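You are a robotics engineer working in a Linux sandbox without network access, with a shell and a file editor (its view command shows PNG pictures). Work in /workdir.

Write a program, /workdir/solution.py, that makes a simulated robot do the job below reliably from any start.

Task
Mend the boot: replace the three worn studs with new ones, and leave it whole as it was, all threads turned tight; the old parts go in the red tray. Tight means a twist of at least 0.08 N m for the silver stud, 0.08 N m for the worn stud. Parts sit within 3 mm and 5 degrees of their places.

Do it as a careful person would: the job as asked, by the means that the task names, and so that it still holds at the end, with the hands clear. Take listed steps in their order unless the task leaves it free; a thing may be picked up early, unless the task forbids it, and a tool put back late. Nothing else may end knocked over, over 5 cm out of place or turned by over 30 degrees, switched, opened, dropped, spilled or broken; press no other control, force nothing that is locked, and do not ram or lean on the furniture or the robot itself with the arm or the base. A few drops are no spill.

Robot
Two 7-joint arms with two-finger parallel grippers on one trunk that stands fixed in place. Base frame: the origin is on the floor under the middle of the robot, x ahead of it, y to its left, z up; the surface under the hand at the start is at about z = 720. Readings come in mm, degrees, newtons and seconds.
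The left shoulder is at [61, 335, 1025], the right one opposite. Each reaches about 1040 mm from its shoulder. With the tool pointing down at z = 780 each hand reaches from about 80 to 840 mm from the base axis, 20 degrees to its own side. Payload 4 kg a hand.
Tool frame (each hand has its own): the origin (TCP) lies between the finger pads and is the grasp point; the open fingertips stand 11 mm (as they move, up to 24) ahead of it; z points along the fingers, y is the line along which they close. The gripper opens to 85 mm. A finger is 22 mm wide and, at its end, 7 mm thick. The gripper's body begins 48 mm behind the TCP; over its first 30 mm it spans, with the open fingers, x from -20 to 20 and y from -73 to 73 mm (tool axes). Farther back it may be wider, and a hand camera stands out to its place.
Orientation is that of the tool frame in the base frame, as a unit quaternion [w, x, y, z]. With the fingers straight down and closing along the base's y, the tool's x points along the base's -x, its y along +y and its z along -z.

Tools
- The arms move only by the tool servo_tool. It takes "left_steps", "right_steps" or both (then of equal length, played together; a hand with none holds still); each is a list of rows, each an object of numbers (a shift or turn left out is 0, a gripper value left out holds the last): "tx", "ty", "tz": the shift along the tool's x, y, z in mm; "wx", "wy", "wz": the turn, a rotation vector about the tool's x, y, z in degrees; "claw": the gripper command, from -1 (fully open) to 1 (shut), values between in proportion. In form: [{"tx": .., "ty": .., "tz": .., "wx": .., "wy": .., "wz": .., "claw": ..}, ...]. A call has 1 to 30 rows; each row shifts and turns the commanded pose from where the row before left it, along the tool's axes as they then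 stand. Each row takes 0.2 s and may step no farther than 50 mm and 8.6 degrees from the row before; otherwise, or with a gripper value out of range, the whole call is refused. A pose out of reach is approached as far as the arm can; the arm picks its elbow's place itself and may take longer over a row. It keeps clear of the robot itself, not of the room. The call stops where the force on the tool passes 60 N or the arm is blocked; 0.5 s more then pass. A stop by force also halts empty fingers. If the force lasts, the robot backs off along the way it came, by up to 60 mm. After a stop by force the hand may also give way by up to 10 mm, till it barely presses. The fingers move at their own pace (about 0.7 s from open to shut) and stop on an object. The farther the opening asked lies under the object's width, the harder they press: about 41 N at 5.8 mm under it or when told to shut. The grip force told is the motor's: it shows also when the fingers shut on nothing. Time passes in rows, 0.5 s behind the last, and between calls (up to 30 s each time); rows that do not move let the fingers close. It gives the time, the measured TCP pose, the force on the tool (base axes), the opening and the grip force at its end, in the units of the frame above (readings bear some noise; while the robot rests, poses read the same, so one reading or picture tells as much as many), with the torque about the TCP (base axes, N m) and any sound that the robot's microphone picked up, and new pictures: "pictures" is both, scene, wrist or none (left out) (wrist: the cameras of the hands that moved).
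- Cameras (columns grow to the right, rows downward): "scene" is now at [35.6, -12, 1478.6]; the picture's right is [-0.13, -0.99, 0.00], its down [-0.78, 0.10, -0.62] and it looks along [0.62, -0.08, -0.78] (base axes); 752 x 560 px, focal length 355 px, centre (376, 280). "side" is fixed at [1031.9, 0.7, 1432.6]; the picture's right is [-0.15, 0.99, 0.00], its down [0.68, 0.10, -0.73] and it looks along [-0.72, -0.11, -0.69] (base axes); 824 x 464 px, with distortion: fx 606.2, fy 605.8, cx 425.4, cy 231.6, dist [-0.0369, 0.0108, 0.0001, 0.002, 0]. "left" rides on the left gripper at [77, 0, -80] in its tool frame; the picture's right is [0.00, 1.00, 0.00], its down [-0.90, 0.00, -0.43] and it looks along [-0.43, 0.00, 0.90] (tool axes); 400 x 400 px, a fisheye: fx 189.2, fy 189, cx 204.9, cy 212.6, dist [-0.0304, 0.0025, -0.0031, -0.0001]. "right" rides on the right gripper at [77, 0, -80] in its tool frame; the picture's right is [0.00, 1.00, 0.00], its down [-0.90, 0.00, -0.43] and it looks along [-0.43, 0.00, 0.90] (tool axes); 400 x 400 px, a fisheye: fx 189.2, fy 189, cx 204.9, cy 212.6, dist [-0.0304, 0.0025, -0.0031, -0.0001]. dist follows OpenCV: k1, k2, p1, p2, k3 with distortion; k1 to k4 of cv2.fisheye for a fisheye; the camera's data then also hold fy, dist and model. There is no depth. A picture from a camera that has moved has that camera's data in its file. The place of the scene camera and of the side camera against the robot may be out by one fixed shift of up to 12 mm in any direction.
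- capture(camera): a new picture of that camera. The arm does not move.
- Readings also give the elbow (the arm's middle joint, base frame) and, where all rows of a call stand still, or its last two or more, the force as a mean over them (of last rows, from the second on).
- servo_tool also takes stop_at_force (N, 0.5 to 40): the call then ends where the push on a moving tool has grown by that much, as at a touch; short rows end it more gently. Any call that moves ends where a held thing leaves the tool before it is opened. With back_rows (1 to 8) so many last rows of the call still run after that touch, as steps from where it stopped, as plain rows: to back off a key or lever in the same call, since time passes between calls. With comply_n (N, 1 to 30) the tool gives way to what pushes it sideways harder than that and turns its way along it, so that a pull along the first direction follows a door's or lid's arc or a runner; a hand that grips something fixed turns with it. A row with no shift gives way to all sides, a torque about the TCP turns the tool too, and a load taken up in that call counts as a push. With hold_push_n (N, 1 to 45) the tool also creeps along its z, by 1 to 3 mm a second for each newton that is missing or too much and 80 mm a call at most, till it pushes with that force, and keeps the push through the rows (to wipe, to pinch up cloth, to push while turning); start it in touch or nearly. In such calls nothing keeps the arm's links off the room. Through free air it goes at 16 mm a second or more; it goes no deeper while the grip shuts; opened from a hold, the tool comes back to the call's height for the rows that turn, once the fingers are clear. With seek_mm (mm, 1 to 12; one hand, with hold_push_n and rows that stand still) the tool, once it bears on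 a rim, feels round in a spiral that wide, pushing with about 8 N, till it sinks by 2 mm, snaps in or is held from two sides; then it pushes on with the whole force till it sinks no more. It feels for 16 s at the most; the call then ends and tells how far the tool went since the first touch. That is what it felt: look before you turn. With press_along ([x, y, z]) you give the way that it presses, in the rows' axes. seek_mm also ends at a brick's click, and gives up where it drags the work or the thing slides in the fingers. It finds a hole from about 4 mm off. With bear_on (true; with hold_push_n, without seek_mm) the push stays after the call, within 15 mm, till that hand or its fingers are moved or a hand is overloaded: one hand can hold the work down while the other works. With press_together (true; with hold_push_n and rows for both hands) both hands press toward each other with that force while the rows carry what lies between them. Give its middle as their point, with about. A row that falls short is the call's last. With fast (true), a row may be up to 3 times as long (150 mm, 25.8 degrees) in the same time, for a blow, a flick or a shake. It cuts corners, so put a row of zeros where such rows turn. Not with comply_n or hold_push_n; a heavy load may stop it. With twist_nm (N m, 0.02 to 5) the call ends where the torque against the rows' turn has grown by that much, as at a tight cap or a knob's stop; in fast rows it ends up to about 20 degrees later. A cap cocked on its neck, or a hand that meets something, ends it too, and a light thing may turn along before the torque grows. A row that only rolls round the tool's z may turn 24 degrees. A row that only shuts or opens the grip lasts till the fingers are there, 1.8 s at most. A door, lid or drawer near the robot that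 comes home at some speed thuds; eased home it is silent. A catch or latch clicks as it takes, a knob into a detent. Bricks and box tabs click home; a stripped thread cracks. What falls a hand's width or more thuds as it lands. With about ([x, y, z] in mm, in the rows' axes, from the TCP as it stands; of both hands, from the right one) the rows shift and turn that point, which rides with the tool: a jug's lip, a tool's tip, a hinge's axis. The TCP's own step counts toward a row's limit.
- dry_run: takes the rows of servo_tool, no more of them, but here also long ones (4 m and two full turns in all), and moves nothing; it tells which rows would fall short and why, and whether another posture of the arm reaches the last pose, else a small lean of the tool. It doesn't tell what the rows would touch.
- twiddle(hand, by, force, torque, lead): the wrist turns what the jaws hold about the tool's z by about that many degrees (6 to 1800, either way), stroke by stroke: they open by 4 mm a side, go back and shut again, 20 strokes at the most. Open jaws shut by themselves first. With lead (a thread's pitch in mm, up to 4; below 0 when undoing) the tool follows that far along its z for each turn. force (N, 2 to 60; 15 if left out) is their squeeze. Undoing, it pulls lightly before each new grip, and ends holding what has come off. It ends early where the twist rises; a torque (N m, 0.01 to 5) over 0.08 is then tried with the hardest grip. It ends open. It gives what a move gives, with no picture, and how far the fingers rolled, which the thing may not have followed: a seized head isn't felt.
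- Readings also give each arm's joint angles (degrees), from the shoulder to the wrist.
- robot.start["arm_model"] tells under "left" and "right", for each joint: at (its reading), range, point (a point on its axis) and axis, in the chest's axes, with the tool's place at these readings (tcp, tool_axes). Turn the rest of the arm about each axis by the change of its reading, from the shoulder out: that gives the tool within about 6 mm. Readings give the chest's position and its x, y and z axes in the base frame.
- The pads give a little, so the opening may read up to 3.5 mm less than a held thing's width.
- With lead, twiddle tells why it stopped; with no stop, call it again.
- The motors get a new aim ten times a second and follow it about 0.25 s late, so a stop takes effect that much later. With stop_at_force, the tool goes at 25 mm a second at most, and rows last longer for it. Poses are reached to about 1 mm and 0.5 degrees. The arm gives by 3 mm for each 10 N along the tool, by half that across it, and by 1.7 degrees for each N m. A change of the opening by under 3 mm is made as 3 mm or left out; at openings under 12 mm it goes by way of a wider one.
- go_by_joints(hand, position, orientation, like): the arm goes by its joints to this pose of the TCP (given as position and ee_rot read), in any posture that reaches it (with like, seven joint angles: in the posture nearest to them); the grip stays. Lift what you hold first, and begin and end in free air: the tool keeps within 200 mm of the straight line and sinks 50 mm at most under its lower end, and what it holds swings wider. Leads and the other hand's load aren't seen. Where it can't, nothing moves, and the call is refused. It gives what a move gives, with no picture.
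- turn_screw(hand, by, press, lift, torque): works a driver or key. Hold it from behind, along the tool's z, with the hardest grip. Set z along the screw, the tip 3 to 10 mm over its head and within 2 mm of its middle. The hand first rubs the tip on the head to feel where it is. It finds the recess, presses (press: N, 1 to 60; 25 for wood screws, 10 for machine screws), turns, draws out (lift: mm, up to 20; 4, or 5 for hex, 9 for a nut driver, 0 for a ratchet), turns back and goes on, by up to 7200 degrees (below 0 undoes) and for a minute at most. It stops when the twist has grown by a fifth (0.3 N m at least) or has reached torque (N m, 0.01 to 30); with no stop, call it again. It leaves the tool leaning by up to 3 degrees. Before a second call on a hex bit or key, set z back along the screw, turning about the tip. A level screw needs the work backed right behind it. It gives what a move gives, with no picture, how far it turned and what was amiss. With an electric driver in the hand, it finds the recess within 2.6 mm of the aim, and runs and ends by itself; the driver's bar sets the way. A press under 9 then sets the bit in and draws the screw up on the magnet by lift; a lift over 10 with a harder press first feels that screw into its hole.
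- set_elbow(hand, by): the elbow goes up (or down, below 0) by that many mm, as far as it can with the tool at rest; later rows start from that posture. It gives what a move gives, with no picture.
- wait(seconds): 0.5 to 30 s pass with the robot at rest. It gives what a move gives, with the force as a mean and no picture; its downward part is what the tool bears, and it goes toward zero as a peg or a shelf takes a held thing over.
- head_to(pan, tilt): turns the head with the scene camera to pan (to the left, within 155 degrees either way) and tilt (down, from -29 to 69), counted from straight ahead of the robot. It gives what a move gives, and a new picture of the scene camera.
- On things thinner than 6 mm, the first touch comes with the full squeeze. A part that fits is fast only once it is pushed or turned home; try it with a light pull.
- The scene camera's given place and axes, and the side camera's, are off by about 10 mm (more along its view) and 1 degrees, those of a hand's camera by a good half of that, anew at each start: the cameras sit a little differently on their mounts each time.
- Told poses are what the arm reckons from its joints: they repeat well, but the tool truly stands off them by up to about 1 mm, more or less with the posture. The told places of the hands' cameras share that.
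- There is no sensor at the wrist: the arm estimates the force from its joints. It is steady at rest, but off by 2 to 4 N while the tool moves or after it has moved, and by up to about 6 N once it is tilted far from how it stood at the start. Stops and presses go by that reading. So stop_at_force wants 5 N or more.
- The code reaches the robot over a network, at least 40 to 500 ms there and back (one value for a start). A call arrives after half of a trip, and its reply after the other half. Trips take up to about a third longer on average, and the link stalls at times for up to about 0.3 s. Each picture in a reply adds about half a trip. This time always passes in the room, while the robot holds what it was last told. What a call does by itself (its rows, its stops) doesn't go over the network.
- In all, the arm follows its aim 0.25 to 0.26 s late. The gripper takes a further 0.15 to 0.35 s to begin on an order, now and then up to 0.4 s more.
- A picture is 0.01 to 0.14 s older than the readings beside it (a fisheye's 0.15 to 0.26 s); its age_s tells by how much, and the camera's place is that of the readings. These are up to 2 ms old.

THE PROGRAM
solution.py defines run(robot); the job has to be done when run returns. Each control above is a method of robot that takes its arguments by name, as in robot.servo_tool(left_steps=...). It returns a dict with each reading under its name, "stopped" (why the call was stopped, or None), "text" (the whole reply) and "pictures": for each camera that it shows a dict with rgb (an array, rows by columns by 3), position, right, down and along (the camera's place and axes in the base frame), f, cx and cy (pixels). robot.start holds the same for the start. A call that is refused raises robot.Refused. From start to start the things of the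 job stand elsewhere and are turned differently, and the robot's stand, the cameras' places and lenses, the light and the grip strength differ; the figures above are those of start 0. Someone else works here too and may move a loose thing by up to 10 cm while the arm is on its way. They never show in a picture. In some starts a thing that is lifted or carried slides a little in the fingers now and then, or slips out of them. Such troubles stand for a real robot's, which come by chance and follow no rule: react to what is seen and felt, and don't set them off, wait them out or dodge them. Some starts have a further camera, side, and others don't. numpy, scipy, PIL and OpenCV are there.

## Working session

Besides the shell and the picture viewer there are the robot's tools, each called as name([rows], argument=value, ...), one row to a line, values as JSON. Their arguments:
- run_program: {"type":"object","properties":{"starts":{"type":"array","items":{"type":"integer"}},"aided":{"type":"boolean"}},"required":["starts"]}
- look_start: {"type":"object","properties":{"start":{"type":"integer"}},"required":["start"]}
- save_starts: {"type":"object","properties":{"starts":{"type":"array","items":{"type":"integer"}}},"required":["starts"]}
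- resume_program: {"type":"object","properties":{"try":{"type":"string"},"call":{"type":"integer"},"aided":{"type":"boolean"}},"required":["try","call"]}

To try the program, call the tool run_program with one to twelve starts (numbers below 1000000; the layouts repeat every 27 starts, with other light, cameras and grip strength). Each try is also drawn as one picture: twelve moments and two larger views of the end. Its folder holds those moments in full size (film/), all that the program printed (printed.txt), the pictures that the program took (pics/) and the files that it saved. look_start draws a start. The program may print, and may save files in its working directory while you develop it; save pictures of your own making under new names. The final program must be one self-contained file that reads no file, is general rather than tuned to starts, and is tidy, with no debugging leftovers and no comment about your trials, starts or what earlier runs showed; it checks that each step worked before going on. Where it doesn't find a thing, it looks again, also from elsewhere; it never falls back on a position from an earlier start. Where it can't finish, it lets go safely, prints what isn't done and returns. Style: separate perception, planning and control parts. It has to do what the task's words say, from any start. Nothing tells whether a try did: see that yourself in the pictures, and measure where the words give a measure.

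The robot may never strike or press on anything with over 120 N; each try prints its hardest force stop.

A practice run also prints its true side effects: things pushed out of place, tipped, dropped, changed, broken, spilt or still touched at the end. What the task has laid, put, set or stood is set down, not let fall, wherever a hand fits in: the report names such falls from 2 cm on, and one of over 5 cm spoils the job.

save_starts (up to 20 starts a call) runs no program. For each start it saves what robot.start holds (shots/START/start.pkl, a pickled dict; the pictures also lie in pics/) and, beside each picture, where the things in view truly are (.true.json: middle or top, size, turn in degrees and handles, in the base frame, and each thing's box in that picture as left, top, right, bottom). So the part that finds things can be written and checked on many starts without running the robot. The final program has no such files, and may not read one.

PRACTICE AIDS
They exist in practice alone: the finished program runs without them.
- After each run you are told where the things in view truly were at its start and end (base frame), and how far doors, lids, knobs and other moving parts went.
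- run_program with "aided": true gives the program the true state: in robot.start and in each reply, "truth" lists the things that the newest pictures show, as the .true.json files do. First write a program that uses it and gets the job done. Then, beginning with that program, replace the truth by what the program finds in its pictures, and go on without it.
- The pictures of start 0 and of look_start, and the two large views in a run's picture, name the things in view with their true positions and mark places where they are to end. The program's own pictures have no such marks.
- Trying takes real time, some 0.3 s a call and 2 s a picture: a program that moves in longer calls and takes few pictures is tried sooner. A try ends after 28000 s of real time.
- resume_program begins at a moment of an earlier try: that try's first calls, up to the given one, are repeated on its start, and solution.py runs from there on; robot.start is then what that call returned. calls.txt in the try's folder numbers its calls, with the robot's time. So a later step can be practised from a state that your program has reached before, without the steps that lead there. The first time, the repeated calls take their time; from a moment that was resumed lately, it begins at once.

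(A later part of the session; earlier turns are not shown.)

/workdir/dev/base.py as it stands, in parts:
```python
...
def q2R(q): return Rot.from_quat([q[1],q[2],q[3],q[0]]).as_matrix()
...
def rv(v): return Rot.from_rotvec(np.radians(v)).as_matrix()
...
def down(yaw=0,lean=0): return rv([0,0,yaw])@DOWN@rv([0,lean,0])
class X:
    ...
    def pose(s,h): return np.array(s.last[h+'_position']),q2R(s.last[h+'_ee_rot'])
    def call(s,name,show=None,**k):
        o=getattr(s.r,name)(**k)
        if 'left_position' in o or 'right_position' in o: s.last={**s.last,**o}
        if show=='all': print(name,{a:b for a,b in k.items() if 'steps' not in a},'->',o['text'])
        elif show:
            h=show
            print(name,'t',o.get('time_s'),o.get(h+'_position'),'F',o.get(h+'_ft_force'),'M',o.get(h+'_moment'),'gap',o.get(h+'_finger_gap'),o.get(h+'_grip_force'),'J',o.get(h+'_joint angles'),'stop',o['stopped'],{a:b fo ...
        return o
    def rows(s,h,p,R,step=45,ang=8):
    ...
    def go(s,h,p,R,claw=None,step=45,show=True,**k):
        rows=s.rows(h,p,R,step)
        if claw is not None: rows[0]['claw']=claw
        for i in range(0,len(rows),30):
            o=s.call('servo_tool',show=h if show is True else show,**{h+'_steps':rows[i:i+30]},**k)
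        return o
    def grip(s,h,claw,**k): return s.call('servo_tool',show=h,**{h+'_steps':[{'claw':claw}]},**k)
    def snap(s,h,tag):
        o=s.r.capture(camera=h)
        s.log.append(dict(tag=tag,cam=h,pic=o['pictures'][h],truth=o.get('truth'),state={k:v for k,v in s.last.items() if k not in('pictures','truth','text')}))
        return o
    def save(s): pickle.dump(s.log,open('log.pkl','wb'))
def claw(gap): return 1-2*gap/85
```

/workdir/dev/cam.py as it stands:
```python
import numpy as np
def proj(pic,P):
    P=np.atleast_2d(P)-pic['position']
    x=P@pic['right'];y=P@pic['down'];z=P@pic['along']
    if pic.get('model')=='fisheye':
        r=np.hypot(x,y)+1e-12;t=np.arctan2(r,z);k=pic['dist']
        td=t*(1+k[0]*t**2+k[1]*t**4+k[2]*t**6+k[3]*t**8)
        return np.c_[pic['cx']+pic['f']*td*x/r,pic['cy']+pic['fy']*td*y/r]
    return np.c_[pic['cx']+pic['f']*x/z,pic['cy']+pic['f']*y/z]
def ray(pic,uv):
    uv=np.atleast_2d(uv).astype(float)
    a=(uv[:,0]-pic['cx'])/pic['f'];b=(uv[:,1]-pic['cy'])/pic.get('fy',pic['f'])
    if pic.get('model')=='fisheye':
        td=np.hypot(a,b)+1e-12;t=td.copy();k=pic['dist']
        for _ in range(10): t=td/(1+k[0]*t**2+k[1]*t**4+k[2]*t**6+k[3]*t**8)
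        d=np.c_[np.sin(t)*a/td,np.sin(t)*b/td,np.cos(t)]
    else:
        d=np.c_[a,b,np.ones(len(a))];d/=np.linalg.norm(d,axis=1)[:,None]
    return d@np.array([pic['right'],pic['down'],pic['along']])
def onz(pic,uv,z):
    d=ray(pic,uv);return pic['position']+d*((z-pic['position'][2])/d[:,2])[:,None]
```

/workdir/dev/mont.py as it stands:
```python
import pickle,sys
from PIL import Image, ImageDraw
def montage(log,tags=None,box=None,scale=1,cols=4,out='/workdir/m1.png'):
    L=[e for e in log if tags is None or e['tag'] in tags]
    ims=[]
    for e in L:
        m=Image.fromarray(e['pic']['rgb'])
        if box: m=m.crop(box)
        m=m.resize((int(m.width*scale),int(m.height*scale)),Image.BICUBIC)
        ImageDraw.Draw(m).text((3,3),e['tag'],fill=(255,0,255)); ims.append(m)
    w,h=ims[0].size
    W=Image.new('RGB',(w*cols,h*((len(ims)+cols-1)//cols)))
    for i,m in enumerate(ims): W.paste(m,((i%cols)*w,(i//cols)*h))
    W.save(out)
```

View /workdir/m1.png

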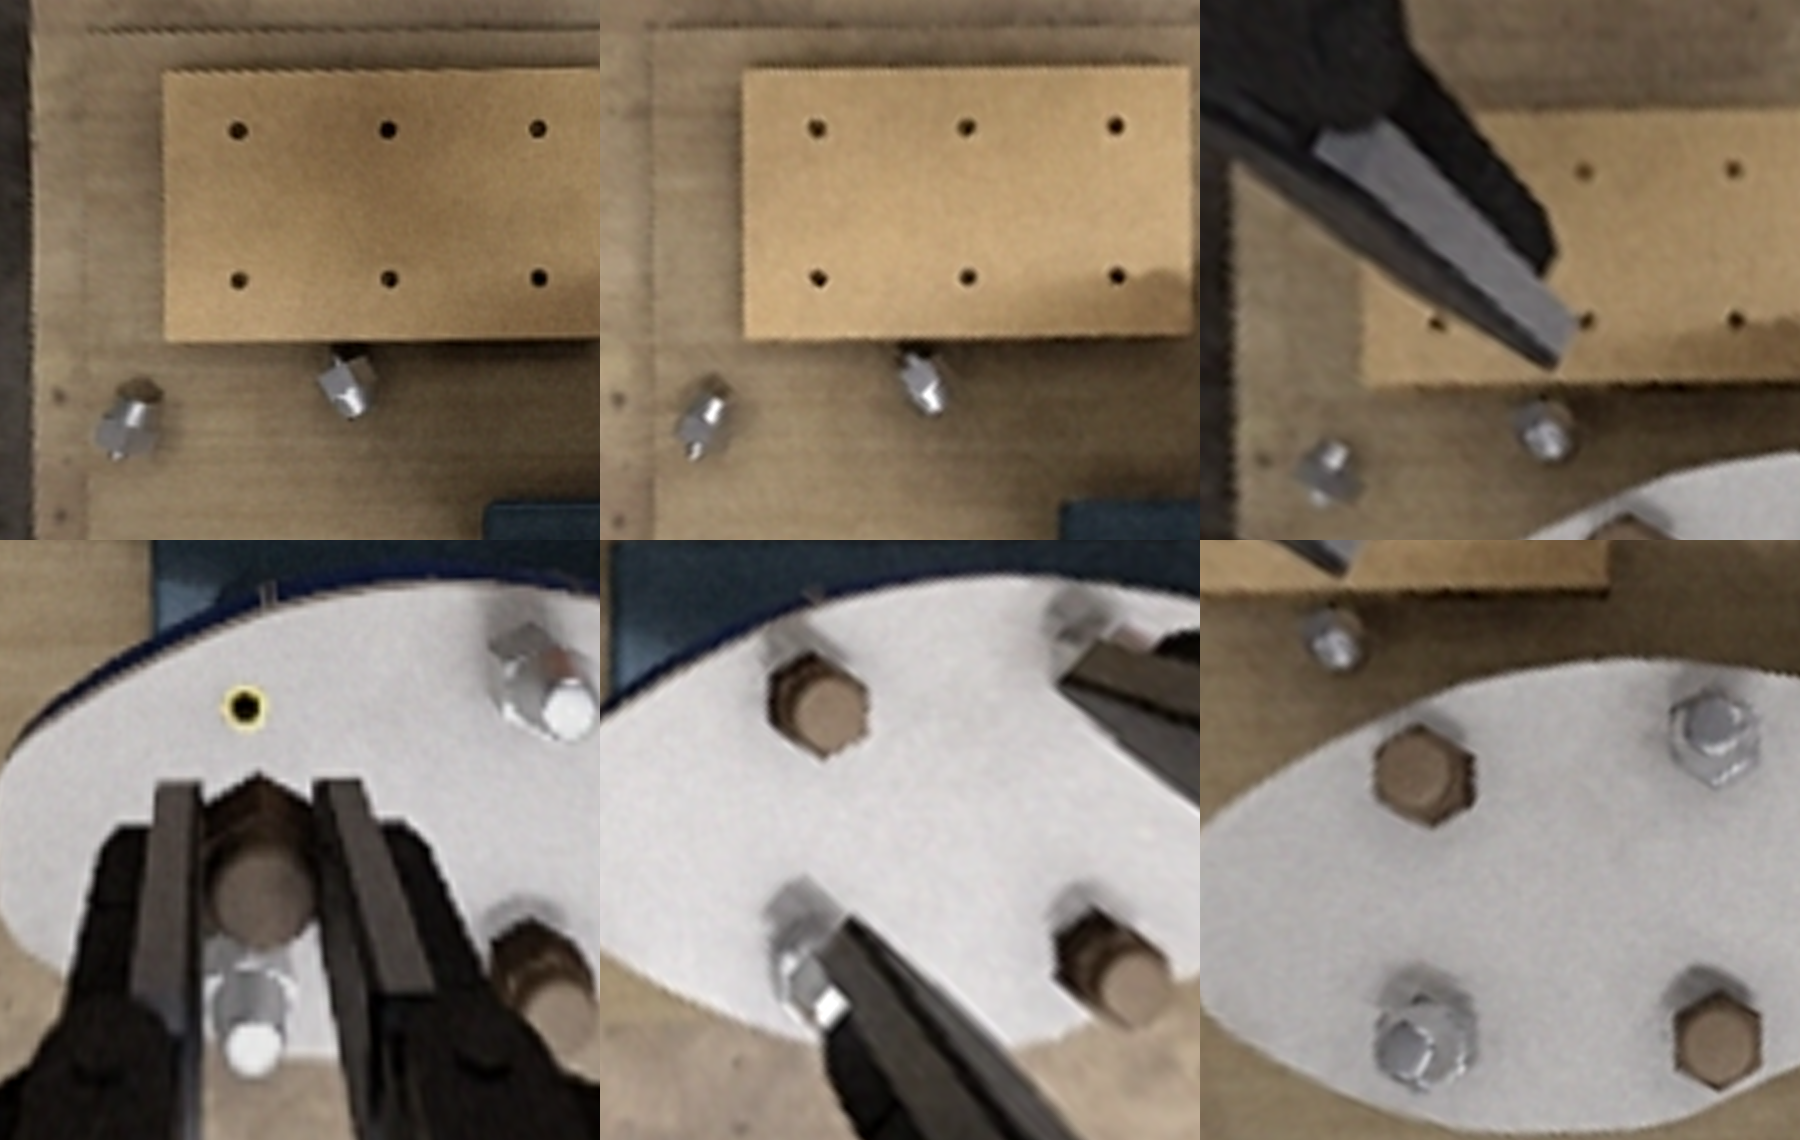

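```bash
cd /workdir; cat dev/base.py > solution.py; cat >> solution.py <<'E'
def campose(target,dist,yaw,lean,off):
    # camera 'dist' from the target, target seen 'off' degrees towards the picture's top
    R=down(yaw,lean)
    a=np.radians(-25.5+off); d=R@np.array([np.sin(a),0,np.cos(a)])
    return np.array(target)-dist*d-R@np.array([77,0,-80]),R
def run(robot):
    x=X(robot); h='right'
    try:
        # gripper portraits
        x.go('left',[450,130,950],down(-90,-50),claw=claw(17))
        x.go(h,[450,-60,1000],down(0),claw=claw(17)); x.snap('left','g0')
        x.go(h,[450,-60,1000],down(-90)); x.snap('left','g1')
        x.go(h,[450,-60,1000],down(-180)); x.snap('left','g2')
        x.go(h,[450,-60,1000],down(-180),claw=-1); x.snap('left','g3')
        x.go('left',[350,350,1100],down())
        S=[482,-22,737.5]
        x.go(h,[482,-22,900],down(-150))
        for i,(yaw,lean,dist,off) in enumerate([(-151,0,115,25),(-61,0,115,25),(-61,20,90,20),(-61,-30,140,0),(-20,0,115,25),(29,20,90,20),(29,25,75,25)]):
            p,R=campose(S,dist,yaw,lean,off)
            print(p,R[:,0],R[:,2])
            x.go(h,p+[0,0,60],R); x.go(h,p,R,stop_at_force=8); x.snap(h,f's{i}')
            x.go(h,p+[0,0,60],R)
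    finally: x.save()
E
python3 -c "
exec(open('solution.py').read())
for a in [(-151,0,115,25),(-61,0,115,25),(-61,20,90,20),(-61,-30,140,0),(-20,0,115,25),(29,20,90,20),(29,25,75,25)]:
    p,R=campose([482,-22,737.5],a[2],a[0],a[1],a[3]); print(p.round(),R[:,0].round(2),R[:,2].round(2))
print(down(-90,-50).round(2))
"
```

```text
[416. -59. 772.] [0.87 0.48 0.  ] [ 0.  0. -1.]
[519. -88. 772.] [-0.48  0.87  0.  ] [ 0.  0. -1.]
[515. -81. 723.] [-0.46  0.82  0.34] [-0.17  0.3  -0.94]
[478. -14. 786.] [-0.42  0.76 -0.5 ] [ 0.24 -0.44 -0.87]
[553. -48. 772.] [-0.94  0.34  0.  ] [ 0.  0. -1.]
[541.  11. 723.] [-0.82 -0.46  0.34] [-0.3  -0.17 -0.94]
[541.  11. 701.] [-0.79 -0.44  0.42] [-0.37 -0.2  -0.91]
[[-0.    1.    0.  ]
 [ 0.64  0.   -0.77]
 [-0.77  0.   -0.64]]
```

```bash
cd /workdir; sed -i 's/\[450,130,950\]/[450,75,990]/; s/\[(-151,0,115,25).*\]):/[(-151,0,115,25),(-61,0,115,25),(-61,-30,75,25),(-61,-30,85,0),(-20,-30,75,25),(29,-30,75,25),(-151,-30,75,25)]):/' solution.py; python3 -c "
exec(open('solution.py').read())
for a in [(-151,0,115,25),(-61,0,115,25),(-61,-30,75,25),(-61,-30,85,0),(-20,-30,75,25),(29,-30,75,25),(-151,-30,75,25)]:
    p,R=campose([482,-22,737.5],a[2],a[0],a[1],a[3]); print(p.round(),R[:,0].round(2),R[:,2].round(2))
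"
```

```text
[416. -59. 772.] [0.87 0.48 0.  ] [ 0.  0. -1.]
[519. -88. 772.] [-0.48  0.87  0.  ] [ 0.  0. -1.]
[515. -82. 771.] [-0.42  0.76 -0.5 ] [ 0.24 -0.44 -0.87]
[500. -54. 755.] [-0.42  0.76 -0.5 ] [ 0.24 -0.44 -0.87]
[546. -45. 771.] [-0.81  0.3  -0.5 ] [ 0.47 -0.17 -0.87]
[542.  11. 771.] [-0.76 -0.42 -0.5 ] [ 0.44  0.24 -0.87]
[422. -55. 771.] [ 0.76  0.42 -0.5 ] [-0.44 -0.24 -0.87]
```

run_program(starts=[0], aided=true)

```text
start 0: the program ran to its end; ended at 65 s after 39 calls; force stops 0; side effects: none; picture: runs/004_start0/film.png
truly, at the start (base frame, mm): silver stud middle [590.0, -254.0, 737.0], turned 157.0 degrees; silver stud middle [686.0, 93.0, 858.0], turned -90.0 degrees; silver stud middle [634.0, -50.0, 858.0], turned -90.0 degrees; silver stud middle [575.0, -180.0, 737.0], turned 28.0 degrees; silver stud middle [482.0, -22.0, 737.0], turned 119.0 degrees; silver stud middle [693.0, -107.0, 858.0], turned -90.0 degrees; worn stud middle [644.0, 93.0, 856.0], turned -90.0 degrees; worn stud middle [693.0, -50.0, 856.0], turned -90.0 degrees; worn stud middle [641.0, -107.0, 856.0], turned -90.0 degrees; stud tray top [528.0, 79.0, 733.0], turned -21.0 degrees; red tray middle [528.0, 79.0, 740.0], turned -21.0 degrees; blue football boot middle [665.0, -15.0, 790.0], turned -90.0 degrees; stud changing board middle [615.0, -15.0, 730.0], turned -90.0 degrees; new rubber outsole middle [620.0, 320.0, 731.0], turned -180.0 degrees
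truly, at the end (base frame, mm): silver stud middle [590.0, -254.0, 737.0], turned 157.0 degrees; silver stud middle [686.0, 93.0, 858.0], turned -90.0 degrees; silver stud middle [634.0, -50.0, 858.0], turned -90.0 degrees; silver stud middle [575.0, -180.0, 737.0], turned 28.0 degrees; silver stud middle [482.0, -22.0, 737.0], turned 119.0 degrees; silver stud middle [693.0, -107.0, 858.0], turned -90.0 degrees; worn stud middle [644.0, 93.0, 856.0], turned -90.0 degrees; worn stud middle [693.0, -50.0, 856.0], turned -90.0 degrees; worn stud middle [641.0, -107.0, 856.0], turned -90.0 degrees; stud tray top [528.0, 79.0, 733.0], turned -21.0 degrees; red tray middle [528.0, 79.0, 740.0], turned -21.0 degrees; stud changing board middle [615.0, -15.0, 730.0], turned -90.0 degrees; blue football boot middle [665.0, -15.0, 790.0], turned -90.0 degrees; new rubber outsole middle [620.0, 320.0, 731.0], turned -180.0 degrees; lasted black shoe middle [515.0, 590.0, 786.0], turned -90.0 degrees
.4] stop None {}
servo_tool t 40.9 [515.2, -81.3, 831.4] F [0.8, -1.5, 3.8] M [0.39, 0.33, -0.24] gap 85.1 0.1 J [34.9, 48.8, -18.2, 85.1, 46.3, 67.8, 44.9] stop None {}
[499.76014235 -54.04014495 754.86249784] [-0.41985745  0.75744289 -0.5       ] [ 0.24240481 -0.43730985 -0.8660254 ]
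servo_tool t 42.0 [499.3, -53.9, 814.1] F [-1.0, -1.0, 5.1] M [0.5, 0.07, 0.08] gap 85.1 0.0 J [38.4, 51.6, -18.0, 82.9, 45.6, 68.8, 41.8] stop None {}
servo_tool t 45.1 [500.8, -53.5, 755.5] F [0.5, -1.6, 4.4] M [0.38, 0.34, -0.07] gap 85.1 0.2 J [39.1, 57.2, -16.4, 83.3, 47.8, 63.5, 38.7] stop None {}
servo_tool t 46.6 [498.5, -55.1, 814.1] F [0.1, -2.1, 3.0] M [0.38, 0.33, -0.2] gap 85.1 0.0 J [38.2, 51.1, -17.9, 83.6, 45.4, 68.0, 42.0] stop None {}
[546.48037221 -45.46893618 771.34015473] [-0.81379768  0.29619813 -0.5       ] [ 0.46984631 -0.17101007 -0.8660254 ]
servo_tool t 48.5 [546.4, -45.1, 832.1] F [-1.1, -1.2, 3.8] M [0.17, 0.14, -0.2] gap 85.1 0.2 J [31.0, 43.8, -21.6, 98.1, 65.0, 47.6, 65.2] stop None {}
servo_tool t 51.7 [546.7, -45.6, 770.5] F [-1.1, -0.4, 5.0] M [0.19, 0.14, -0.16] gap 85.1 0.0 J [32.5, 50.3, -18.8, 99.0, 71.9, 43.3, 57.0] stop None {}
servo_tool t 53.2 [545.7, -46.1, 832.2] F [-0.8, -0.1, 3.6] M [-0.08, 0.25, -0.15] gap 85.1 0.0 J [30.2, 43.8, -22.6, 98.3, 65.3, 47.7, 65.3] stop None {}
[542.01516136  11.26694716 771.34015473] [-0.75744289 -0.41985745 -0.5       ] [ 0.43730985  0.24240481 -0.8660254 ]
servo_tool t 55.3 [543.1, 12.7, 831.4] F [-3.4, -1.7, 1.1] M [0.15, -0.37, -0.13] gap 85.1 0.2 J [18.3, 41.9, -28.7, 106.7, 83.2, 22.0, 97.3] stop None {}
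servo_tool t 58.4 [541.6, 10.6, 771.0] F [-2.1, 0.1, 2.7] M [-0.29, -0.12, -0.05] gap 85.1 0.1 J [20.6, 48.7, -25.2, 107.8, 103.4, 21.1, 77.4] stop None {}
servo_tool t 60.0 [541.7, 10.9, 832.0] F [-1.0, -0.9, 2.1] M [-0.04, -0.02, -0.16] gap 85.1 0.1 J [17.8, 41.8, -29.3, 106.6, 81.0, 22.3, 99.7] stop None {}
[421.98483864 -55.26694716 771.34015473] [ 0.75744289  0.41985745 -0.5       ] [-0.43730985 -0.24240481 -0.8660254 ]
servo_tool t 62.8 [507.5, -7.6, 831.8] F [-2.2, 0.9, 1.3] M [-0.17, -0.38, -0.18] gap 85.1 0.0 J [-17.2, 90.3, -102.0, 102.0, 89.7, 71.6, 175.9] stop None {}
servo_tool t 63.7 [507.3, -7.6, 831.1] F [-2.4, -0.2, -0.2] M [0.05, -0.41, -0.23] gap 85.1 0.1 J [-17.1, 90.1, -101.8, 102.0, 89.8, 71.6, 175.7] stop None {}
servo_tool t 65.0 [507.3, -7.6, 831.1] F [-2.2, -0.3, -0.2] M [0.05, -0.41, -0.22] gap 85.1 0.0 J [-17.1, 90.1, -101.8, 102.0, 89.8, 71.6, 175.7] stop None {}
```

```bash
cd /workdir; cat >> dev/cam.py <<'E'
import cv2
def virt(pic,P,size=40,s=10,up=(0,0,1)):
    """view toward P, scale s px/mm at P's distance"""
    P=np.array(P,float);d=P-pic['position'];d/=np.linalg.norm(d)
    r=np.cross(d,up);r/=np.linalg.norm(r);dn=np.cross(d,r)
    g=(np.arange(int(size*s))-size*s/2)/s
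    A,B=np.meshgrid(g,g)
    uv=proj(pic,P+A.reshape(-1,1)*r+B.reshape(-1,1)*dn).reshape(*A.shape,2).astype('f4')
    return cv2.remap(pic['rgb'],uv[...,0],uv[...,1],cv2.INTER_CUBIC)
E
python3 -c "
import sys;sys.path.insert(0,'dev')
from mont import *
from cam import *
L=pickle.load(open('runs/004_start0/log.pkl','rb'))
D={e['tag']:e['pic'] for e in L}
ax=(np.cos(np.radians(119)),np.sin(np.radians(119)),0)
a=np.hstack([virt(D['s%d'%i],[482,-22,737.5],50,8,ax) for i in (0,2,3,5)])
b=np.hstack([np.clip(255*(virt(D['g%d'%i],[450,-60,1070],266.67,1.5)/255.)**.5,0,255).astype('u1') for i in range(4)])
Image.fromarray(np.vstack([a,b])).save('m1.png')
"
```

```text
(no output)
```

View /workdir/m1.png

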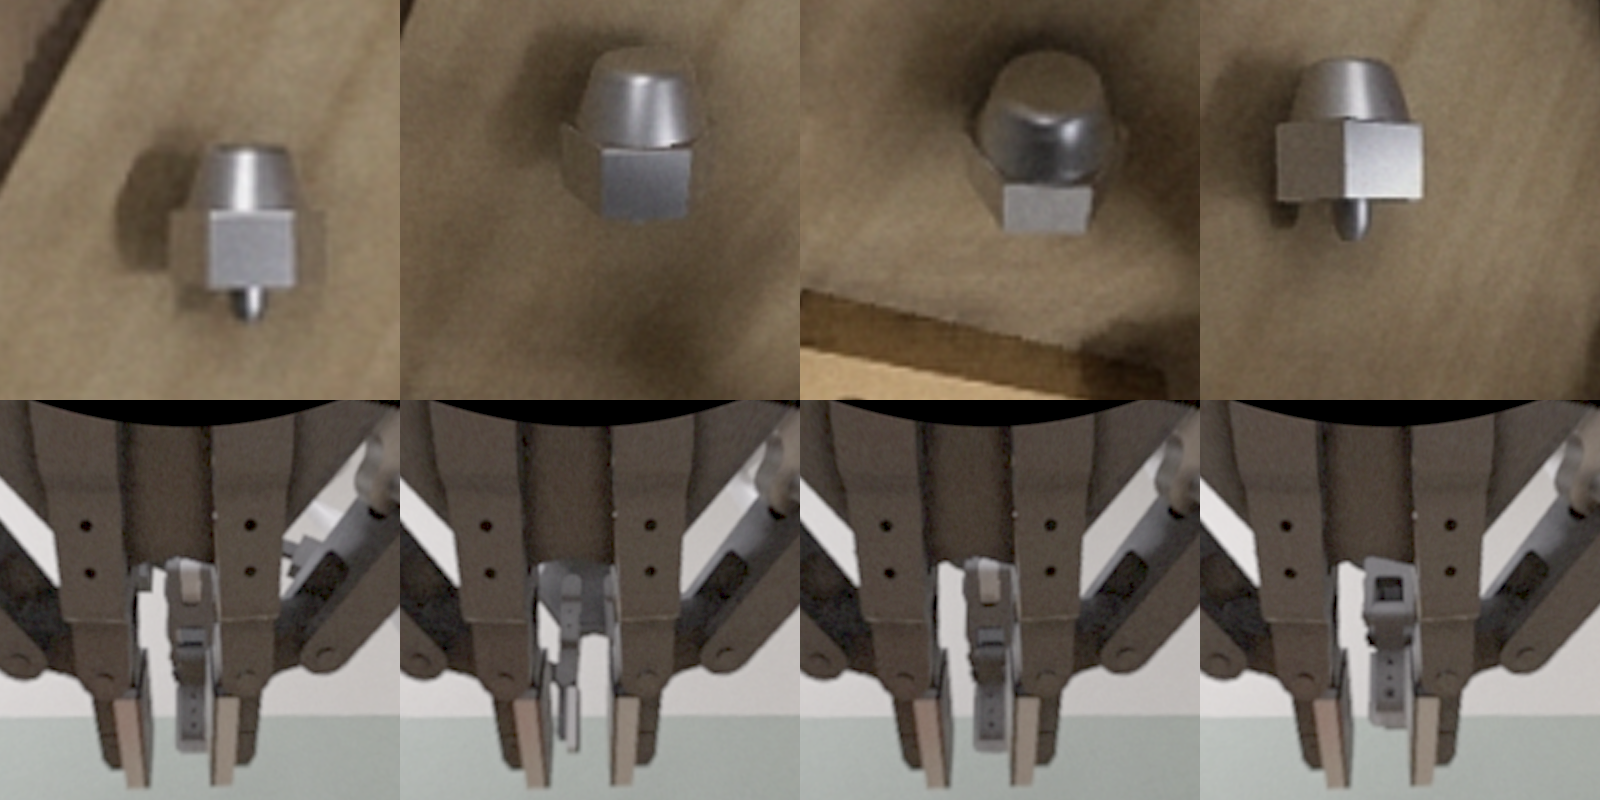

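```bash
cd /workdir; cat >> dev/base.py <<'E'
def near(o,name,p):
    L=[t for t in o['truth'] if t['name']==name]
    if not L: return None
    t=min(L,key=lambda t:np.linalg.norm(np.array(t['centre'])-p)); return t['centre'],t['yaw'],t['tilt']
def path(x,h,wps,step=40,ang=8,show=True,**k):
    # wps: list of (point, yaw, lean); the first is where the tool is
    poses=[]
    for (p0,y0,l0),(p1,y1,l1) in zip(wps,wps[1:]):
        p0=np.array(p0,float);p1=np.array(p1,float)
        n=max(1,math.ceil(np.linalg.norm(p1-p0)/step),math.ceil(math.hypot(y1-y0,l1-l0)/ang))
        poses+=[(p0+(p1-p0)*i/n,down(y0+(y1-y0)*i/n,l0+(l1-l0)*i/n)) for i in range(1,n+1)]
    for i in range(0,len(poses),30):
        p,R=x.pose(h); rows=[]
        for q,Q in poses[i:i+30]:
            t=R.T@(q-p);w=Rot.from_matrix(R.T@Q).as_rotvec(degrees=True)
            m=math.ceil(np.linalg.norm(w)/8.5) or 1
            rows.append(dict(tx=float(t[0]),ty=float(t[1]),tz=float(t[2]),wx=float(w[0]),wy=float(w[1]),wz=float(w[2])));p,R=q,Q
        o=x.call('servo_tool',show=h if show else None,**{h+'_steps':rows},**k)
    return o
class Hand:
    def __init__(s,x,h,yaw=0,lean=0): s.x,s.h,s.yaw,s.lean=x,h,yaw,lean
    def to(s,p,yaw=None,lean=None,**k):
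        yaw=s.yaw if yaw is None else yaw; lean=s.lean if lean is None else lean
        o=path(s.x,s.h,[(s.x.pose(s.h)[0],s.yaw,s.lean),(p,yaw,lean)],ang=7,**k); s.yaw,s.lean=yaw,lean
        return o
    def by(s,d,**k): return s.to(s.x.pose(s.h)[0]+d,**k)
E
cat dev/base.py > solution.py; cat >> solution.py <<'E'
def run(robot):
    x=X(robot); h='right'; H=Hand(x,h); Z=np.array([0,0,1.])
    try:
        x.go('left',[450,110,900],down(-90,-60))
        H.to([450,-90,900],0); x.grip(h,claw(18)); x.snap('left','g0')
        H.to([450,-90,900],-90); x.snap('left','g1')
        x.go('left',[350,350,1100],down())
        for i,(p,yaw,lean) in enumerate([([540,-165,810],0,0),([515,-200,810],-90,0),([490,-165,810],-180,0),([515,-130,810],-260,0),([515,-165,830],-180,25),([515,-190,830],-90,25),([515,-230,800],-90,-25)]):
            H.to(p,yaw,lean); x.snap(h,f'c{i}')
        H.to([515,-190,775],-90,0)
        H.to([515,-190,755],step=2,stop_at_force=6)
        x.call('wait',show=h,seconds=0.5)
        H.to([515,-190,800]); x.grip(h,claw(36))
        H.to([482,-22,800],-241); print(near(x.snap(h,'p0'),'silver stud',[482,-22,737]))
        H.to([482,-22,754.5],step=10); H.to([482,-22,754.5]); x.snap(h,'p1')
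        x.grip(h,1); print(near(x.snap(h,'p2'),'silver stud',[482,-22,737]))
        H.to([482,-22,790]); print(near(x.snap(h,'p3'),'silver stud',[482,-22,737]))
        H.to([515,-228,790],-90); H.to([515,-228,767],step=5); print(near(x.snap(h,'p4'),'silver stud',[515,-228,749]))
        x.grip(h,claw(36)); H.to([515,-228,800]); t=near(x.snap(h,'p5'),'silver stud',[515,-228,749]); print(t)
    finally: x.save()
E
```

```text
(no output)
```

run_program(starts=[0], aided=true)

```text
start 0: the program ran to its end; ended at 69 s after 41 calls; force stops 0; side effects: none; picture: runs/005_start0/film.png
truly, at the start (base frame, mm): silver stud middle [590.0, -254.0, 737.0], turned 157.0 degrees; silver stud middle [686.0, 93.0, 858.0], turned -90.0 degrees; silver stud middle [634.0, -50.0, 858.0], turned -90.0 degrees; silver stud middle [575.0, -180.0, 737.0], turned 28.0 degrees; silver stud middle [482.0, -22.0, 737.0], turned 119.0 degrees; silver stud middle [693.0, -107.0, 858.0], turned -90.0 degrees; worn stud middle [644.0, 93.0, 856.0], turned -90.0 degrees; worn stud middle [693.0, -50.0, 856.0], turned -90.0 degrees; worn stud middle [641.0, -107.0, 856.0], turned -90.0 degrees; stud tray top [528.0, 79.0, 733.0], turned -21.0 degrees; red tray middle [528.0, 79.0, 740.0], turned -21.0 degrees; blue football boot middle [665.0, -15.0, 790.0], turned -90.0 degrees; stud changing board middle [615.0, -15.0, 730.0], turned -90.0 degrees; new rubber outsole middle [620.0, 320.0, 731.0], turned -180.0 degrees
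truly, at the end (base frame, mm): silver stud middle [590.0, -254.0, 737.0], turned 157.0 degrees; silver stud middle [686.0, 93.0, 858.0], turned -90.0 degrees; silver stud middle [634.0, -50.0, 858.0], turned -90.0 degrees; silver stud middle [575.0, -180.0, 737.0], turned 28.0 degrees; silver stud middle [516.0, -228.0, 749.0], turned -90.0 degrees; silver stud middle [693.0, -107.0, 858.0], turned -90.0 degrees; worn stud middle [644.0, 93.0, 856.0], turned -90.0 degrees; worn stud middle [693.0, -50.0, 856.0], turned -90.0 degrees; worn stud middle [641.0, -107.0, 856.0], turned -90.0 degrees; stud tray top [528.0, 79.0, 733.0], turned -21.0 degrees; stud changing board middle [615.0, -15.0, 730.0], turned -90.0 degrees; blue football boot middle [665.0, -15.0, 790.0], turned -90.0 degrees; red tray middle [528.0, 79.0, 740.0], turned -21.0 degrees; lasted black shoe middle [515.0, 590.0, 786.0], turned -90.0 degrees
 [514.5, -188.8, 774.7] F [-1.5, -0.3, 2.8] M [0.07, -0.15, -0.06] gap 18.5 0.1 J [-10.0, 52.7, -45.5, 98.9, 48.3, 50.0, 32.8] stop None {}
servo_tool t 43.7 [515.0, -189.9, 765.1] F [-2.2, -0.9, 3.8] M [0.09, -0.29, -0.09] gap 18.5 0.0 J [-9.6, 53.5, -44.5, 99.0, 48.9, 48.9, 32.0] stop stopped in row 8 (right hand): the force on the tool changed by as much as was asked; the commanded pose now lies on the row's line, as far along as the tool got {}
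wait t 44.9 [515.1, -189.8, 765.1] F [-2.2, -0.4, 3.3] M [0.08, -0.3, -0.09] gap 18.5 0.2 J [-9.6, 53.5, -44.5, 99.1, 49.0, 48.9, 32.0] stop None {}
servo_tool t 45.8 [514.7, -190.9, 800.1] F [-1.3, 0.0, 0.6] M [0.0, -0.3, -0.24] gap 18.5 0.0 J [-11.7, 50.5, -47.5, 98.0, 45.2, 52.7, 35.2] stop None {}
servo_tool t 47.1 [514.9, -190.8, 799.9] F [-0.7, -1.8, 0.3] M [0.28, -0.19, -0.24] gap 36.3 0.0 J [-11.6, 50.6, -47.5, 97.8, 45.1, 52.8, 35.3] stop None {}
servo_tool t 52.3 [481.8, -21.9, 799.5] F [-1.4, -1.7, 2.2] M [0.24, -0.24, -0.11] gap 36.3 0.1 J [32.2, 44.7, -6.5, 88.9, 6.7, 46.7, -102.5] stop None {}
([482.0, -22.0, 737.0], 119.0, 91)
servo_tool t 54.4 [482.1, -21.6, 754.4] F [-1.1, -0.6, 3.4] M [-0.01, -0.04, -0.08] gap 36.3 0.1 J [31.7, 49.2, -7.0, 90.3, 8.0, 40.8, -103.2] stop None {}
servo_tool t 55.3 [482.1, -21.5, 754.7] F [-0.8, -1.3, 2.0] M [0.15, -0.11, -0.08] gap 36.3 0.1 J [32.1, 49.3, -6.8, 89.9, 8.1, 41.4, -103.5] stop None {}
servo_tool t 57.0 [482.0, -21.9, 754.5] F [-0.8, -1.2, 1.7] M [0.25, -0.07, 0.0] gap 19.1 40.8 J [31.7, 49.5, -7.1, 89.5, 7.9, 42.0, -103.1] stop None {}
([482.0, -21.0, 738.0], 124.0, 91)
servo_tool t 58.3 [481.4, -22.5, 790.2] F [-0.5, 0.3, 0.4] M [-0.02, -0.05, -0.05] gap 19.1 40.9 J [31.5, 45.5, -7.3, 89.7, 7.2, 45.0, -102.6] stop None {}
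([482.0, -22.0, 773.0], 152.0, 91)
servo_tool t 63.8 [514.6, -227.8, 790.2] F [-1.4, -0.8, 1.4] M [0.3, -0.15, -0.1] gap 19.1 40.8 J [-15.8, 50.5, -46.7, 100.4, 46.7, 50.6, 37.6] stop None {}
servo_tool t 65.5 [515.4, -228.5, 768.2] F [-1.1, -0.3, 3.6] M [-0.12, -0.08, -0.04] gap 19.1 40.0 J [-15.2, 52.9, -45.6, 100.9, 49.6, 48.6, 35.8] stop None {}
([516.0, -229.0, 751.0], -75.0, 91)
servo_tool t 67.2 [515.3, -228.7, 767.8] F [-1.3, -0.7, 3.9] M [-0.08, -0.12, -0.03] gap 36.3 0.0 J [-15.2, 52.9, -45.6, 100.9, 49.6, 48.5, 35.9] stop None {}
servo_tool t 68.1 [514.6, -227.1, 800.2] F [-0.3, -0.6, 1.6] M [-0.02, 0.05, -0.12] gap 36.3 0.1 J [-16.4, 49.9, -48.1, 100.1, 46.4, 52.0, 38.2] stop None {}
([516.0, -228.0, 749.0], -90.0, 91)
```

```bash
cd /workdir; cat > dev/cal0.py <<'E'
import sys;sys.path.insert(0,'dev')
from mont import *
from cam import *
from base import *
from scipy.optimize import least_squares
L=pickle.load(open('runs/005_start0/log.pkl','rb'))
G=np.array([[a,b,0] for a in (-25,25) for b in (-50,0,50)],float)
obs=[]
for e in L:
    if e['tag'][0]!='c': continue
    p=e['pic'];g=p['rgb'][...,0].astype('f4')
    bg=cv2.medianBlur(p['rgb'][...,0],21).astype('f4')
    d=cv2.GaussianBlur(1-g/(bg+1),(0,0),1)
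    P,R=np.array(e['state']['right_position']),q2R(e['state']['right_ee_rot'])
    print(e['tag'],R.T@(p['position']-P),R.T@p['along'],R.T@p['right'])
    for i,uv in enumerate(proj(p,G+[515,-165,741])):
        u,v=uv.round().astype(int)
        if not(30<u<370 and 30<v<370): continue
        w=d[v-20:v+21,u-20:u+21]*(bg[v-20:v+21,u-20:u+21]>90)
        j=np.unravel_index(w.argmax(),w.shape)
        if w.max()<.5: continue
        n,lab=cv2.connectedComponents((w>.25).astype('u1'));m=lab==lab[j]
        if m.sum()>120: continue
        ww=w*m;yy,xx=np.mgrid[-20:21,-20:21]
        obs.append((e,i,np.array([u+(ww*xx).sum()/ww.sum(),v+(ww*yy).sum()/ww.sum()]),(w[m]>w.max()/2).sum()))
def corr(p,c):
    A=np.array([p['right'],p['down'],p['along']]).T
    B=A@rv(c[3:6]);q=dict(p);q['position']=p['position']+A@c[:3];q['right'],q['down'],q['along']=B.T;return q
def res(c):
    W=G@rv([0,0,c[9]]).T+c[6:9]
    return np.concatenate([proj(corr(e['pic'],c),W[i])[0]-uv for e,i,uv,a in obs])
r=least_squares(res,[0,0,0,0,0,0,515,-165,741,0],loss='soft_l1')
print(r.x.round(2),len(obs));print(r.fun.round(1).reshape(-1,2).tolist())
print(np.sqrt(np.diag(np.linalg.inv(r.jac.T@r.jac))).round(2))
print([round(2*np.sqrt(a/np.pi)*np.linalg.norm(e['pic']['position']-G[i]-r.x[6:9])/189,1) for e,i,uv,a in obs])
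D={e['tag']:e['pic'] for e in L}
Image.fromarray(np.hstack([np.clip(255*(virt(D['g%d'%i],[450,-90,980],300,2.5)/255.)**.5,0,255).astype('u1') for i in range(2)])).save('m1.png')
E
python3 dev/cal0.py
```

```text
c0 [ 77.85984     0.97952   -79.8400016] [-4.33203547e-01 -8.10640294e-04  9.01346765e-01] [1.04199758e-04 1.00001260e+00 9.00241998e-04]
c1 [ 76.73584246  -0.71283151 -80.04375274] [-0.43002638  0.00277472  0.90276072] [ 0.0023914   0.99999828 -0.00193137]
c2 [ 76.32199587  -0.70797195 -79.99394804] [-4.29513735e-01 -5.47522515e-04  9.03091220e-01] [0.00258836 1.000013   0.00191436]
c3 [ 76.43061128   0.19721603 -79.5826788 ] [-4.31461374e-01  3.84667253e-04  9.02099809e-01] [0.00342339 1.00004737 0.00128191]
c4 [ 7.56420411e+01  5.14802691e-02 -7.99299004e+01] [-4.29370628e-01 -3.20555096e-06  9.03080060e-01] [5.82727596e-04 1.00002380e+00 1.99552342e-04]
c5 [ 77.42189946  -0.7348958  -79.63905708] [-0.42922987  0.00316749  0.90322642] [ 3.84186503e-04  1.00000302e+00 -3.33785430e-03]
c6 [ 77.69824571  -1.05509228 -79.86256566] [-0.43018373  0.00285483  0.90272115] [ 8.80947359e-04  1.00000122e+00 -2.75780645e-03]
[-5.9600e+00  6.6800e+00  1.2800e+00  1.6000e-01  2.5000e-01  5.0000e-01
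  5.1422e+02 -1.6416e+02  7.4160e+02  3.0000e-02] 42
[[0.2, 0.3], [0.1, 0.4], [-0.2, 0.5], [0.3, 0.1], [0.2, 0.2], [-0.1, 0.1], [2.0, -15.3], [0.1, -0.2], [0.1, -0.3], [-9.6, -16.6], [-0.1, -0.1], [0.2, -0.1], [18.8, -24.7], [24.2, -24.9], [0.1, 0.1], [-0.3, 0.4], [0.0, 0.3], [-0.1, 0.1], [0.0, 0.2], [-0.3, 0.2], [3.0, -1.8], [-0.2, 0.1], [-0.2, 0.2], [-0.2, 0.2], [4.8, 11.2], [12.2, 5.1], [-0.7, -0.2], [-0.6, -0.4], [-0.7, -0.3], [-0.8, -0.2], [-10.4, 1.7], [0.1, -0.3], [0.1, -0.3], [-15.1, 9.5], [0.2, -0.3], [0.2, -0.3], [-0.2, 0.0], [-0.2, 0.1], [-0.2, -0.1], [-0.3, 0.2], [-0.1, 0.3], [0.2, 0.1]]
[1.02 1.84 0.61 0.54 0.3  0.55 0.17 0.18 1.08 0.43]
[np.float64(5.2), np.float64(5.3), np.float64(5.1), np.float64(5.1), np.float64(5.0), np.float64(4.8), np.float64(9.0), np.float64(5.0), np.float64(5.3), np.float64(9.3), np.float64(5.1), np.float64(5.1), np.float64(4.7), np.float64(3.3), np.float64(4.8), np.float64(5.2), np.float64(4.9), np.float64(5.2), np.float64(5.1), np.float64(5.0), np.float64(7.8), np.float64(5.2), np.float64(5.2), np.float64(4.8), np.float64(10.2), np.float64(9.9), np.float64(5.3), np.float64(5.3), np.float64(4.9), np.float64(4.8), np.float64(11.1), np.float64(4.9), np.float64(5.0), np.float64(1.2), np.float64(4.9), np.float64(5.0), np.float64(5.0), np.float64(5.1), np.float64(5.1), np.float64(4.7), np.float64(5.1), np.float64(5.0)]
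```

View /workdir/m1.png

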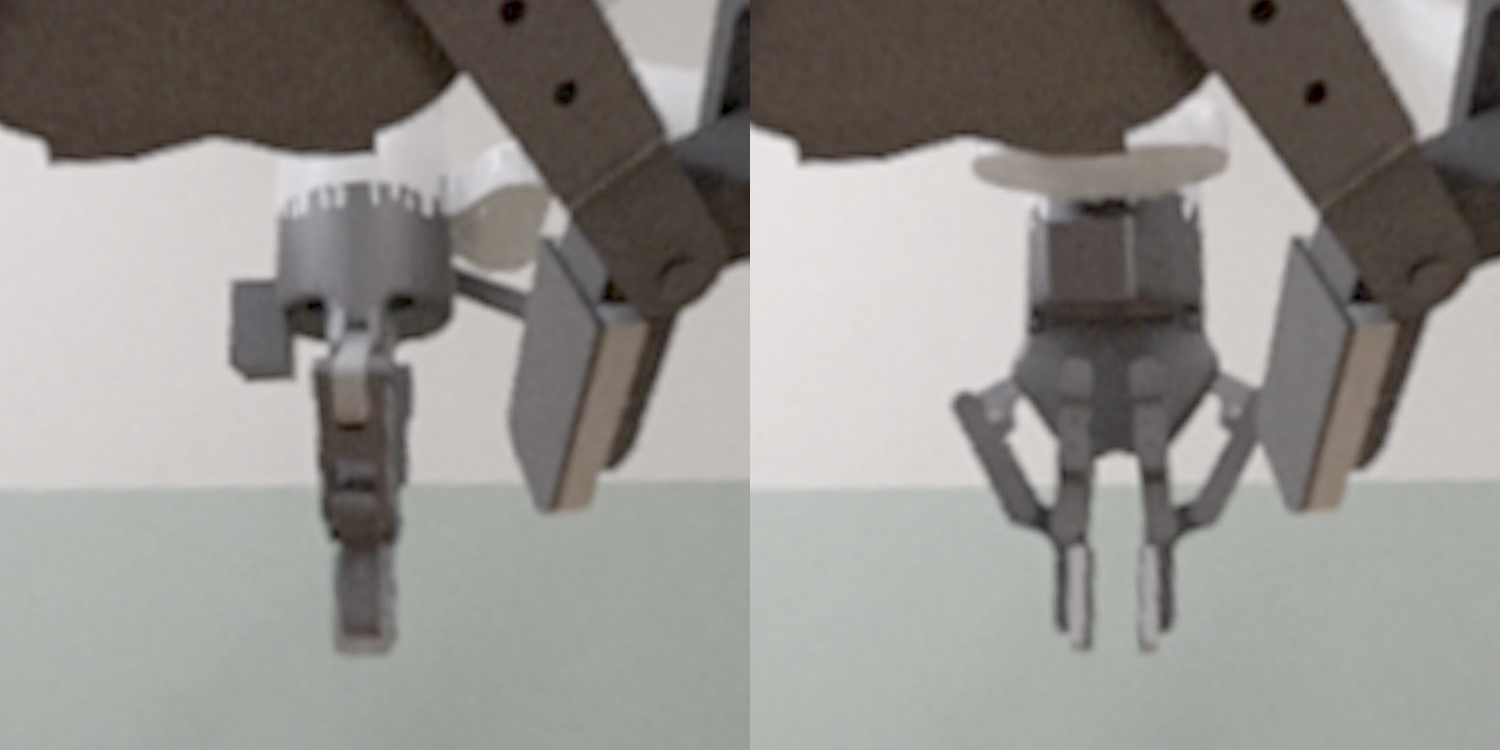

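```bash
cd /workdir; cat dev/base.py > solution.py; cat >> solution.py <<'E'
def run(robot):
    x=X(robot); h='right'; Z=np.array([0,0,1.])
    x.call('wait',show=h,seconds=0.5)
    H=Hand(x,h,-90,0)
    S='silver stud'
    def tr(tag,p): print('   ',tag,near(x.snap(h,tag),S,p))
    try:
        b=62; R=down(-90,b); u=np.array([0,-1.,0])
        O=np.array([515.5,-228+6,749.5])
        A=O+u*(-1+22*np.cos(np.radians(b)))+Z*(-8.5+1)
        P=A-24*R[:,2]+11*R[:,0]
        H.to(P+Z*50,-90,b); tr('l0',O)
        H.to(P+Z*10,step=10);H.to(P,step=3,stop_at_force=8); H.to(P); tr('l1',O)
        x.grip(h,1); tr('l2',O)
        p,R=x.pose(h); Ot=R.T@(O-p); print('in hand',Ot)
        H.by(Z*40); tr('l3',O)
        R2=down(-90,b-91); hole=np.array([539.5,-164.5,741])
        P2=hole-R2@Ot
        H.to(P2+Z*40,-90,b-91); tr('l4',hole)
        H.to(P2+Z*9,step=10); H.to(P2+Z*9); tr('l5',hole)
        H.to(P2-Z*1,step=1,stop_at_force=6); x.call('wait',show=h,seconds=.5); print('above seat',x.pose(h)[0]-P2); tr('l6',hole)
        x.grip(h,claw(32)); tr('l7',hole)
        H.by(Z*50); tr('l8',hole)
        H.to(hole+Z*60,-60,0); tr('l9',hole)
        H.to(hole+Z*25.5,step=8);H.to(hole+Z*25.5); tr('l10',hole)
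        x.grip(h,1); tr('l11',hole)
        H.by(Z*30,step=10); tr('l12',hole)
    finally: x.save()
E
```

```text
(no output)
```

resume_program(try="005_start0", call=41, aided=true)

```text
start 0: the program ran to its end; ended at 103 s after 32 calls; force stops 0; side effects: stud is still touched; picture: runs/006_start0/film.png
truly, at the start (base frame, mm): silver stud middle [590.0, -254.0, 737.0], turned 157.0 degrees; silver stud middle [686.0, 93.0, 858.0], turned -90.0 degrees; silver stud middle [634.0, -50.0, 858.0], turned -90.0 degrees; silver stud middle [575.0, -180.0, 737.0], turned 28.0 degrees; silver stud middle [482.0, -22.0, 737.0], turned 119.0 degrees; silver stud middle [693.0, -107.0, 858.0], turned -90.0 degrees; worn stud middle [644.0, 93.0, 856.0], turned -90.0 degrees; worn stud middle [693.0, -50.0, 856.0], turned -90.0 degrees; worn stud middle [641.0, -107.0, 856.0], turned -90.0 degrees; stud tray top [528.0, 79.0, 733.0], turned -21.0 degrees; red tray middle [528.0, 79.0, 740.0], turned -21.0 degrees; blue football boot middle [665.0, -15.0, 790.0], turned -90.0 degrees; stud changing board middle [615.0, -15.0, 730.0], turned -90.0 degrees; new rubber outsole middle [620.0, 320.0, 731.0], turned -180.0 degrees
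truly, at the end (base frame, mm): silver stud middle [590.0, -254.0, 737.0], turned 157.0 degrees; silver stud middle [686.0, 93.0, 858.0], turned -90.0 degrees; silver stud middle [634.0, -50.0, 858.0], turned -90.0 degrees; silver stud middle [575.0, -180.0, 737.0], turned 28.0 degrees; silver stud middle [540.0, -165.0, 777.0], turned 89.0 degrees; silver stud middle [693.0, -107.0, 858.0], turned -90.0 degrees; worn stud middle [644.0, 93.0, 856.0], turned -90.0 degrees; worn stud middle [693.0, -50.0, 856.0], turned -90.0 degrees; worn stud middle [641.0, -107.0, 856.0], turned -90.0 degrees; stud tray top [528.0, 79.0, 733.0], turned -21.0 degrees; stud changing board middle [615.0, -15.0, 730.0], turned -90.0 degrees; blue football boot middle [665.0, -15.0, 790.0], turned -90.0 degrees; red tray middle [528.0, 79.0, 740.0], turned -21.0 degrees; lasted black shoe middle [515.0, 590.0, 786.0], turned -90.0 degrees
2.8, 86.3] stop None {}
    l3 ([516.0, -228.0, 789.0], -84.0, 92)
servo_tool t 83.4 [540.9, -151.6, 806.8] F [0.8, -1.4, 3.7] M [0.44, 0.19, -0.19] gap 19.1 41.0 J [17.7, 58.4, -33.3, 74.8, 49.5, 81.6, 27.1] stop None {}
    l4 ([575.0, -180.0, 737.0], 28.0, 91)
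servo_tool t 85.3 [539.8, -149.5, 774.7] F [-0.4, -1.1, 5.6] M [0.59, 0.11, -0.06] gap 19.1 40.5 J [18.5, 61.5, -32.2, 74.6, 50.2, 79.5, 26.0] stop None {}
servo_tool t 86.2 [539.3, -150.7, 774.8] F [1.0, -0.3, 4.7] M [0.42, 0.27, -0.16] gap 19.1 40.8 J [18.5, 61.2, -32.0, 75.3, 50.5, 79.0, 25.4] stop None {}
    l5 ([540.0, -164.0, 756.0], 89.0, 1)
servo_tool t 89.5 [540.3, -150.8, 769.0] F [2.9, -1.3, 4.6] M [0.35, 0.52, -0.32] gap 19.1 40.8 J [18.6, 61.8, -31.7, 75.2, 50.7, 78.6, 25.3] stop stopped in row 10 (right hand): the force on the tool changed by as much as was asked; the commanded pose now lies on the row's line, as far along as the tool got {}
wait t 90.7 [540.4, -150.7, 769.0] F [2.5, -2.9, 5.0] M [0.29, 0.54, -0.33] gap 19.1 41.4 J [18.7, 61.9, -31.6, 75.0, 50.7, 78.7, 25.3] stop None {}
above seat [ 0.35236008 -0.2627444   3.05627713]
    l6 ([541.0, -164.0, 750.0], 89.0, 1)
servo_tool t 92.4 [540.5, -150.0, 769.0] F [0.9, -0.8, 5.9] M [0.53, 0.25, -0.19] gap 32.3 0.1 J [18.6, 61.8, -31.7, 75.0, 50.6, 78.5, 25.3] stop None {}
    l7 ([540.0, -164.0, 747.0], 89.0, 0)
servo_tool t 93.9 [540.5, -150.7, 819.4] F [2.5, -0.5, 3.2] M [0.3, 0.55, -0.35] gap 32.3 0.0 J [18.1, 57.0, -32.7, 74.7, 48.4, 82.3, 28.1] stop None {}
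    l8 ([540.0, -164.0, 747.0], 89.0, 0)
servo_tool t 96.4 [539.6, -164.0, 801.2] F [-0.7, 0.3, 2.2] M [-0.08, -0.17, -0.13] gap 32.3 0.0 J [-9.4, 55.0, -51.4, 90.9, 48.3, 58.7, 63.3] stop None {}
    l9 ([540.0, -164.0, 747.0], 89.0, 0)
servo_tool t 98.5 [539.2, -164.9, 766.3] F [-0.3, -1.4, 1.7] M [0.17, 0.04, 0.0] gap 32.3 0.0 J [-8.3, 57.7, -48.7, 92.2, 50.9, 54.8, 61.5] stop None {}
servo_tool t 99.4 [539.2, -164.9, 766.2] F [-0.3, -1.4, 1.6] M [0.18, 0.04, 0.0] gap 32.3 0.0 J [-8.3, 57.7, -48.7, 92.2, 51.0, 54.7, 61.5] stop None {}
    l10 ([540.0, -164.0, 747.0], 89.0, 0)
servo_tool t 101.1 [539.1, -163.6, 766.5] F [-0.7, -1.5, 2.2] M [0.16, -0.14, -0.02] gap 16.8 40.8 J [-8.1, 57.4, -48.4, 92.7, 51.4, 54.1, 60.8] stop None {}
    l11 ([541.0, -165.0, 747.0], 89.0, 0)
servo_tool t 102.8 [539.0, -164.5, 796.9] F [0.1, -0.2, 1.3] M [0.11, 0.14, -0.09] gap 16.8 40.5 J [-9.1, 55.0, -50.5, 91.3, 48.3, 57.8, 63.2] stop None {}
    l12 ([540.0, -165.0, 777.0], 89.0, 1)
```

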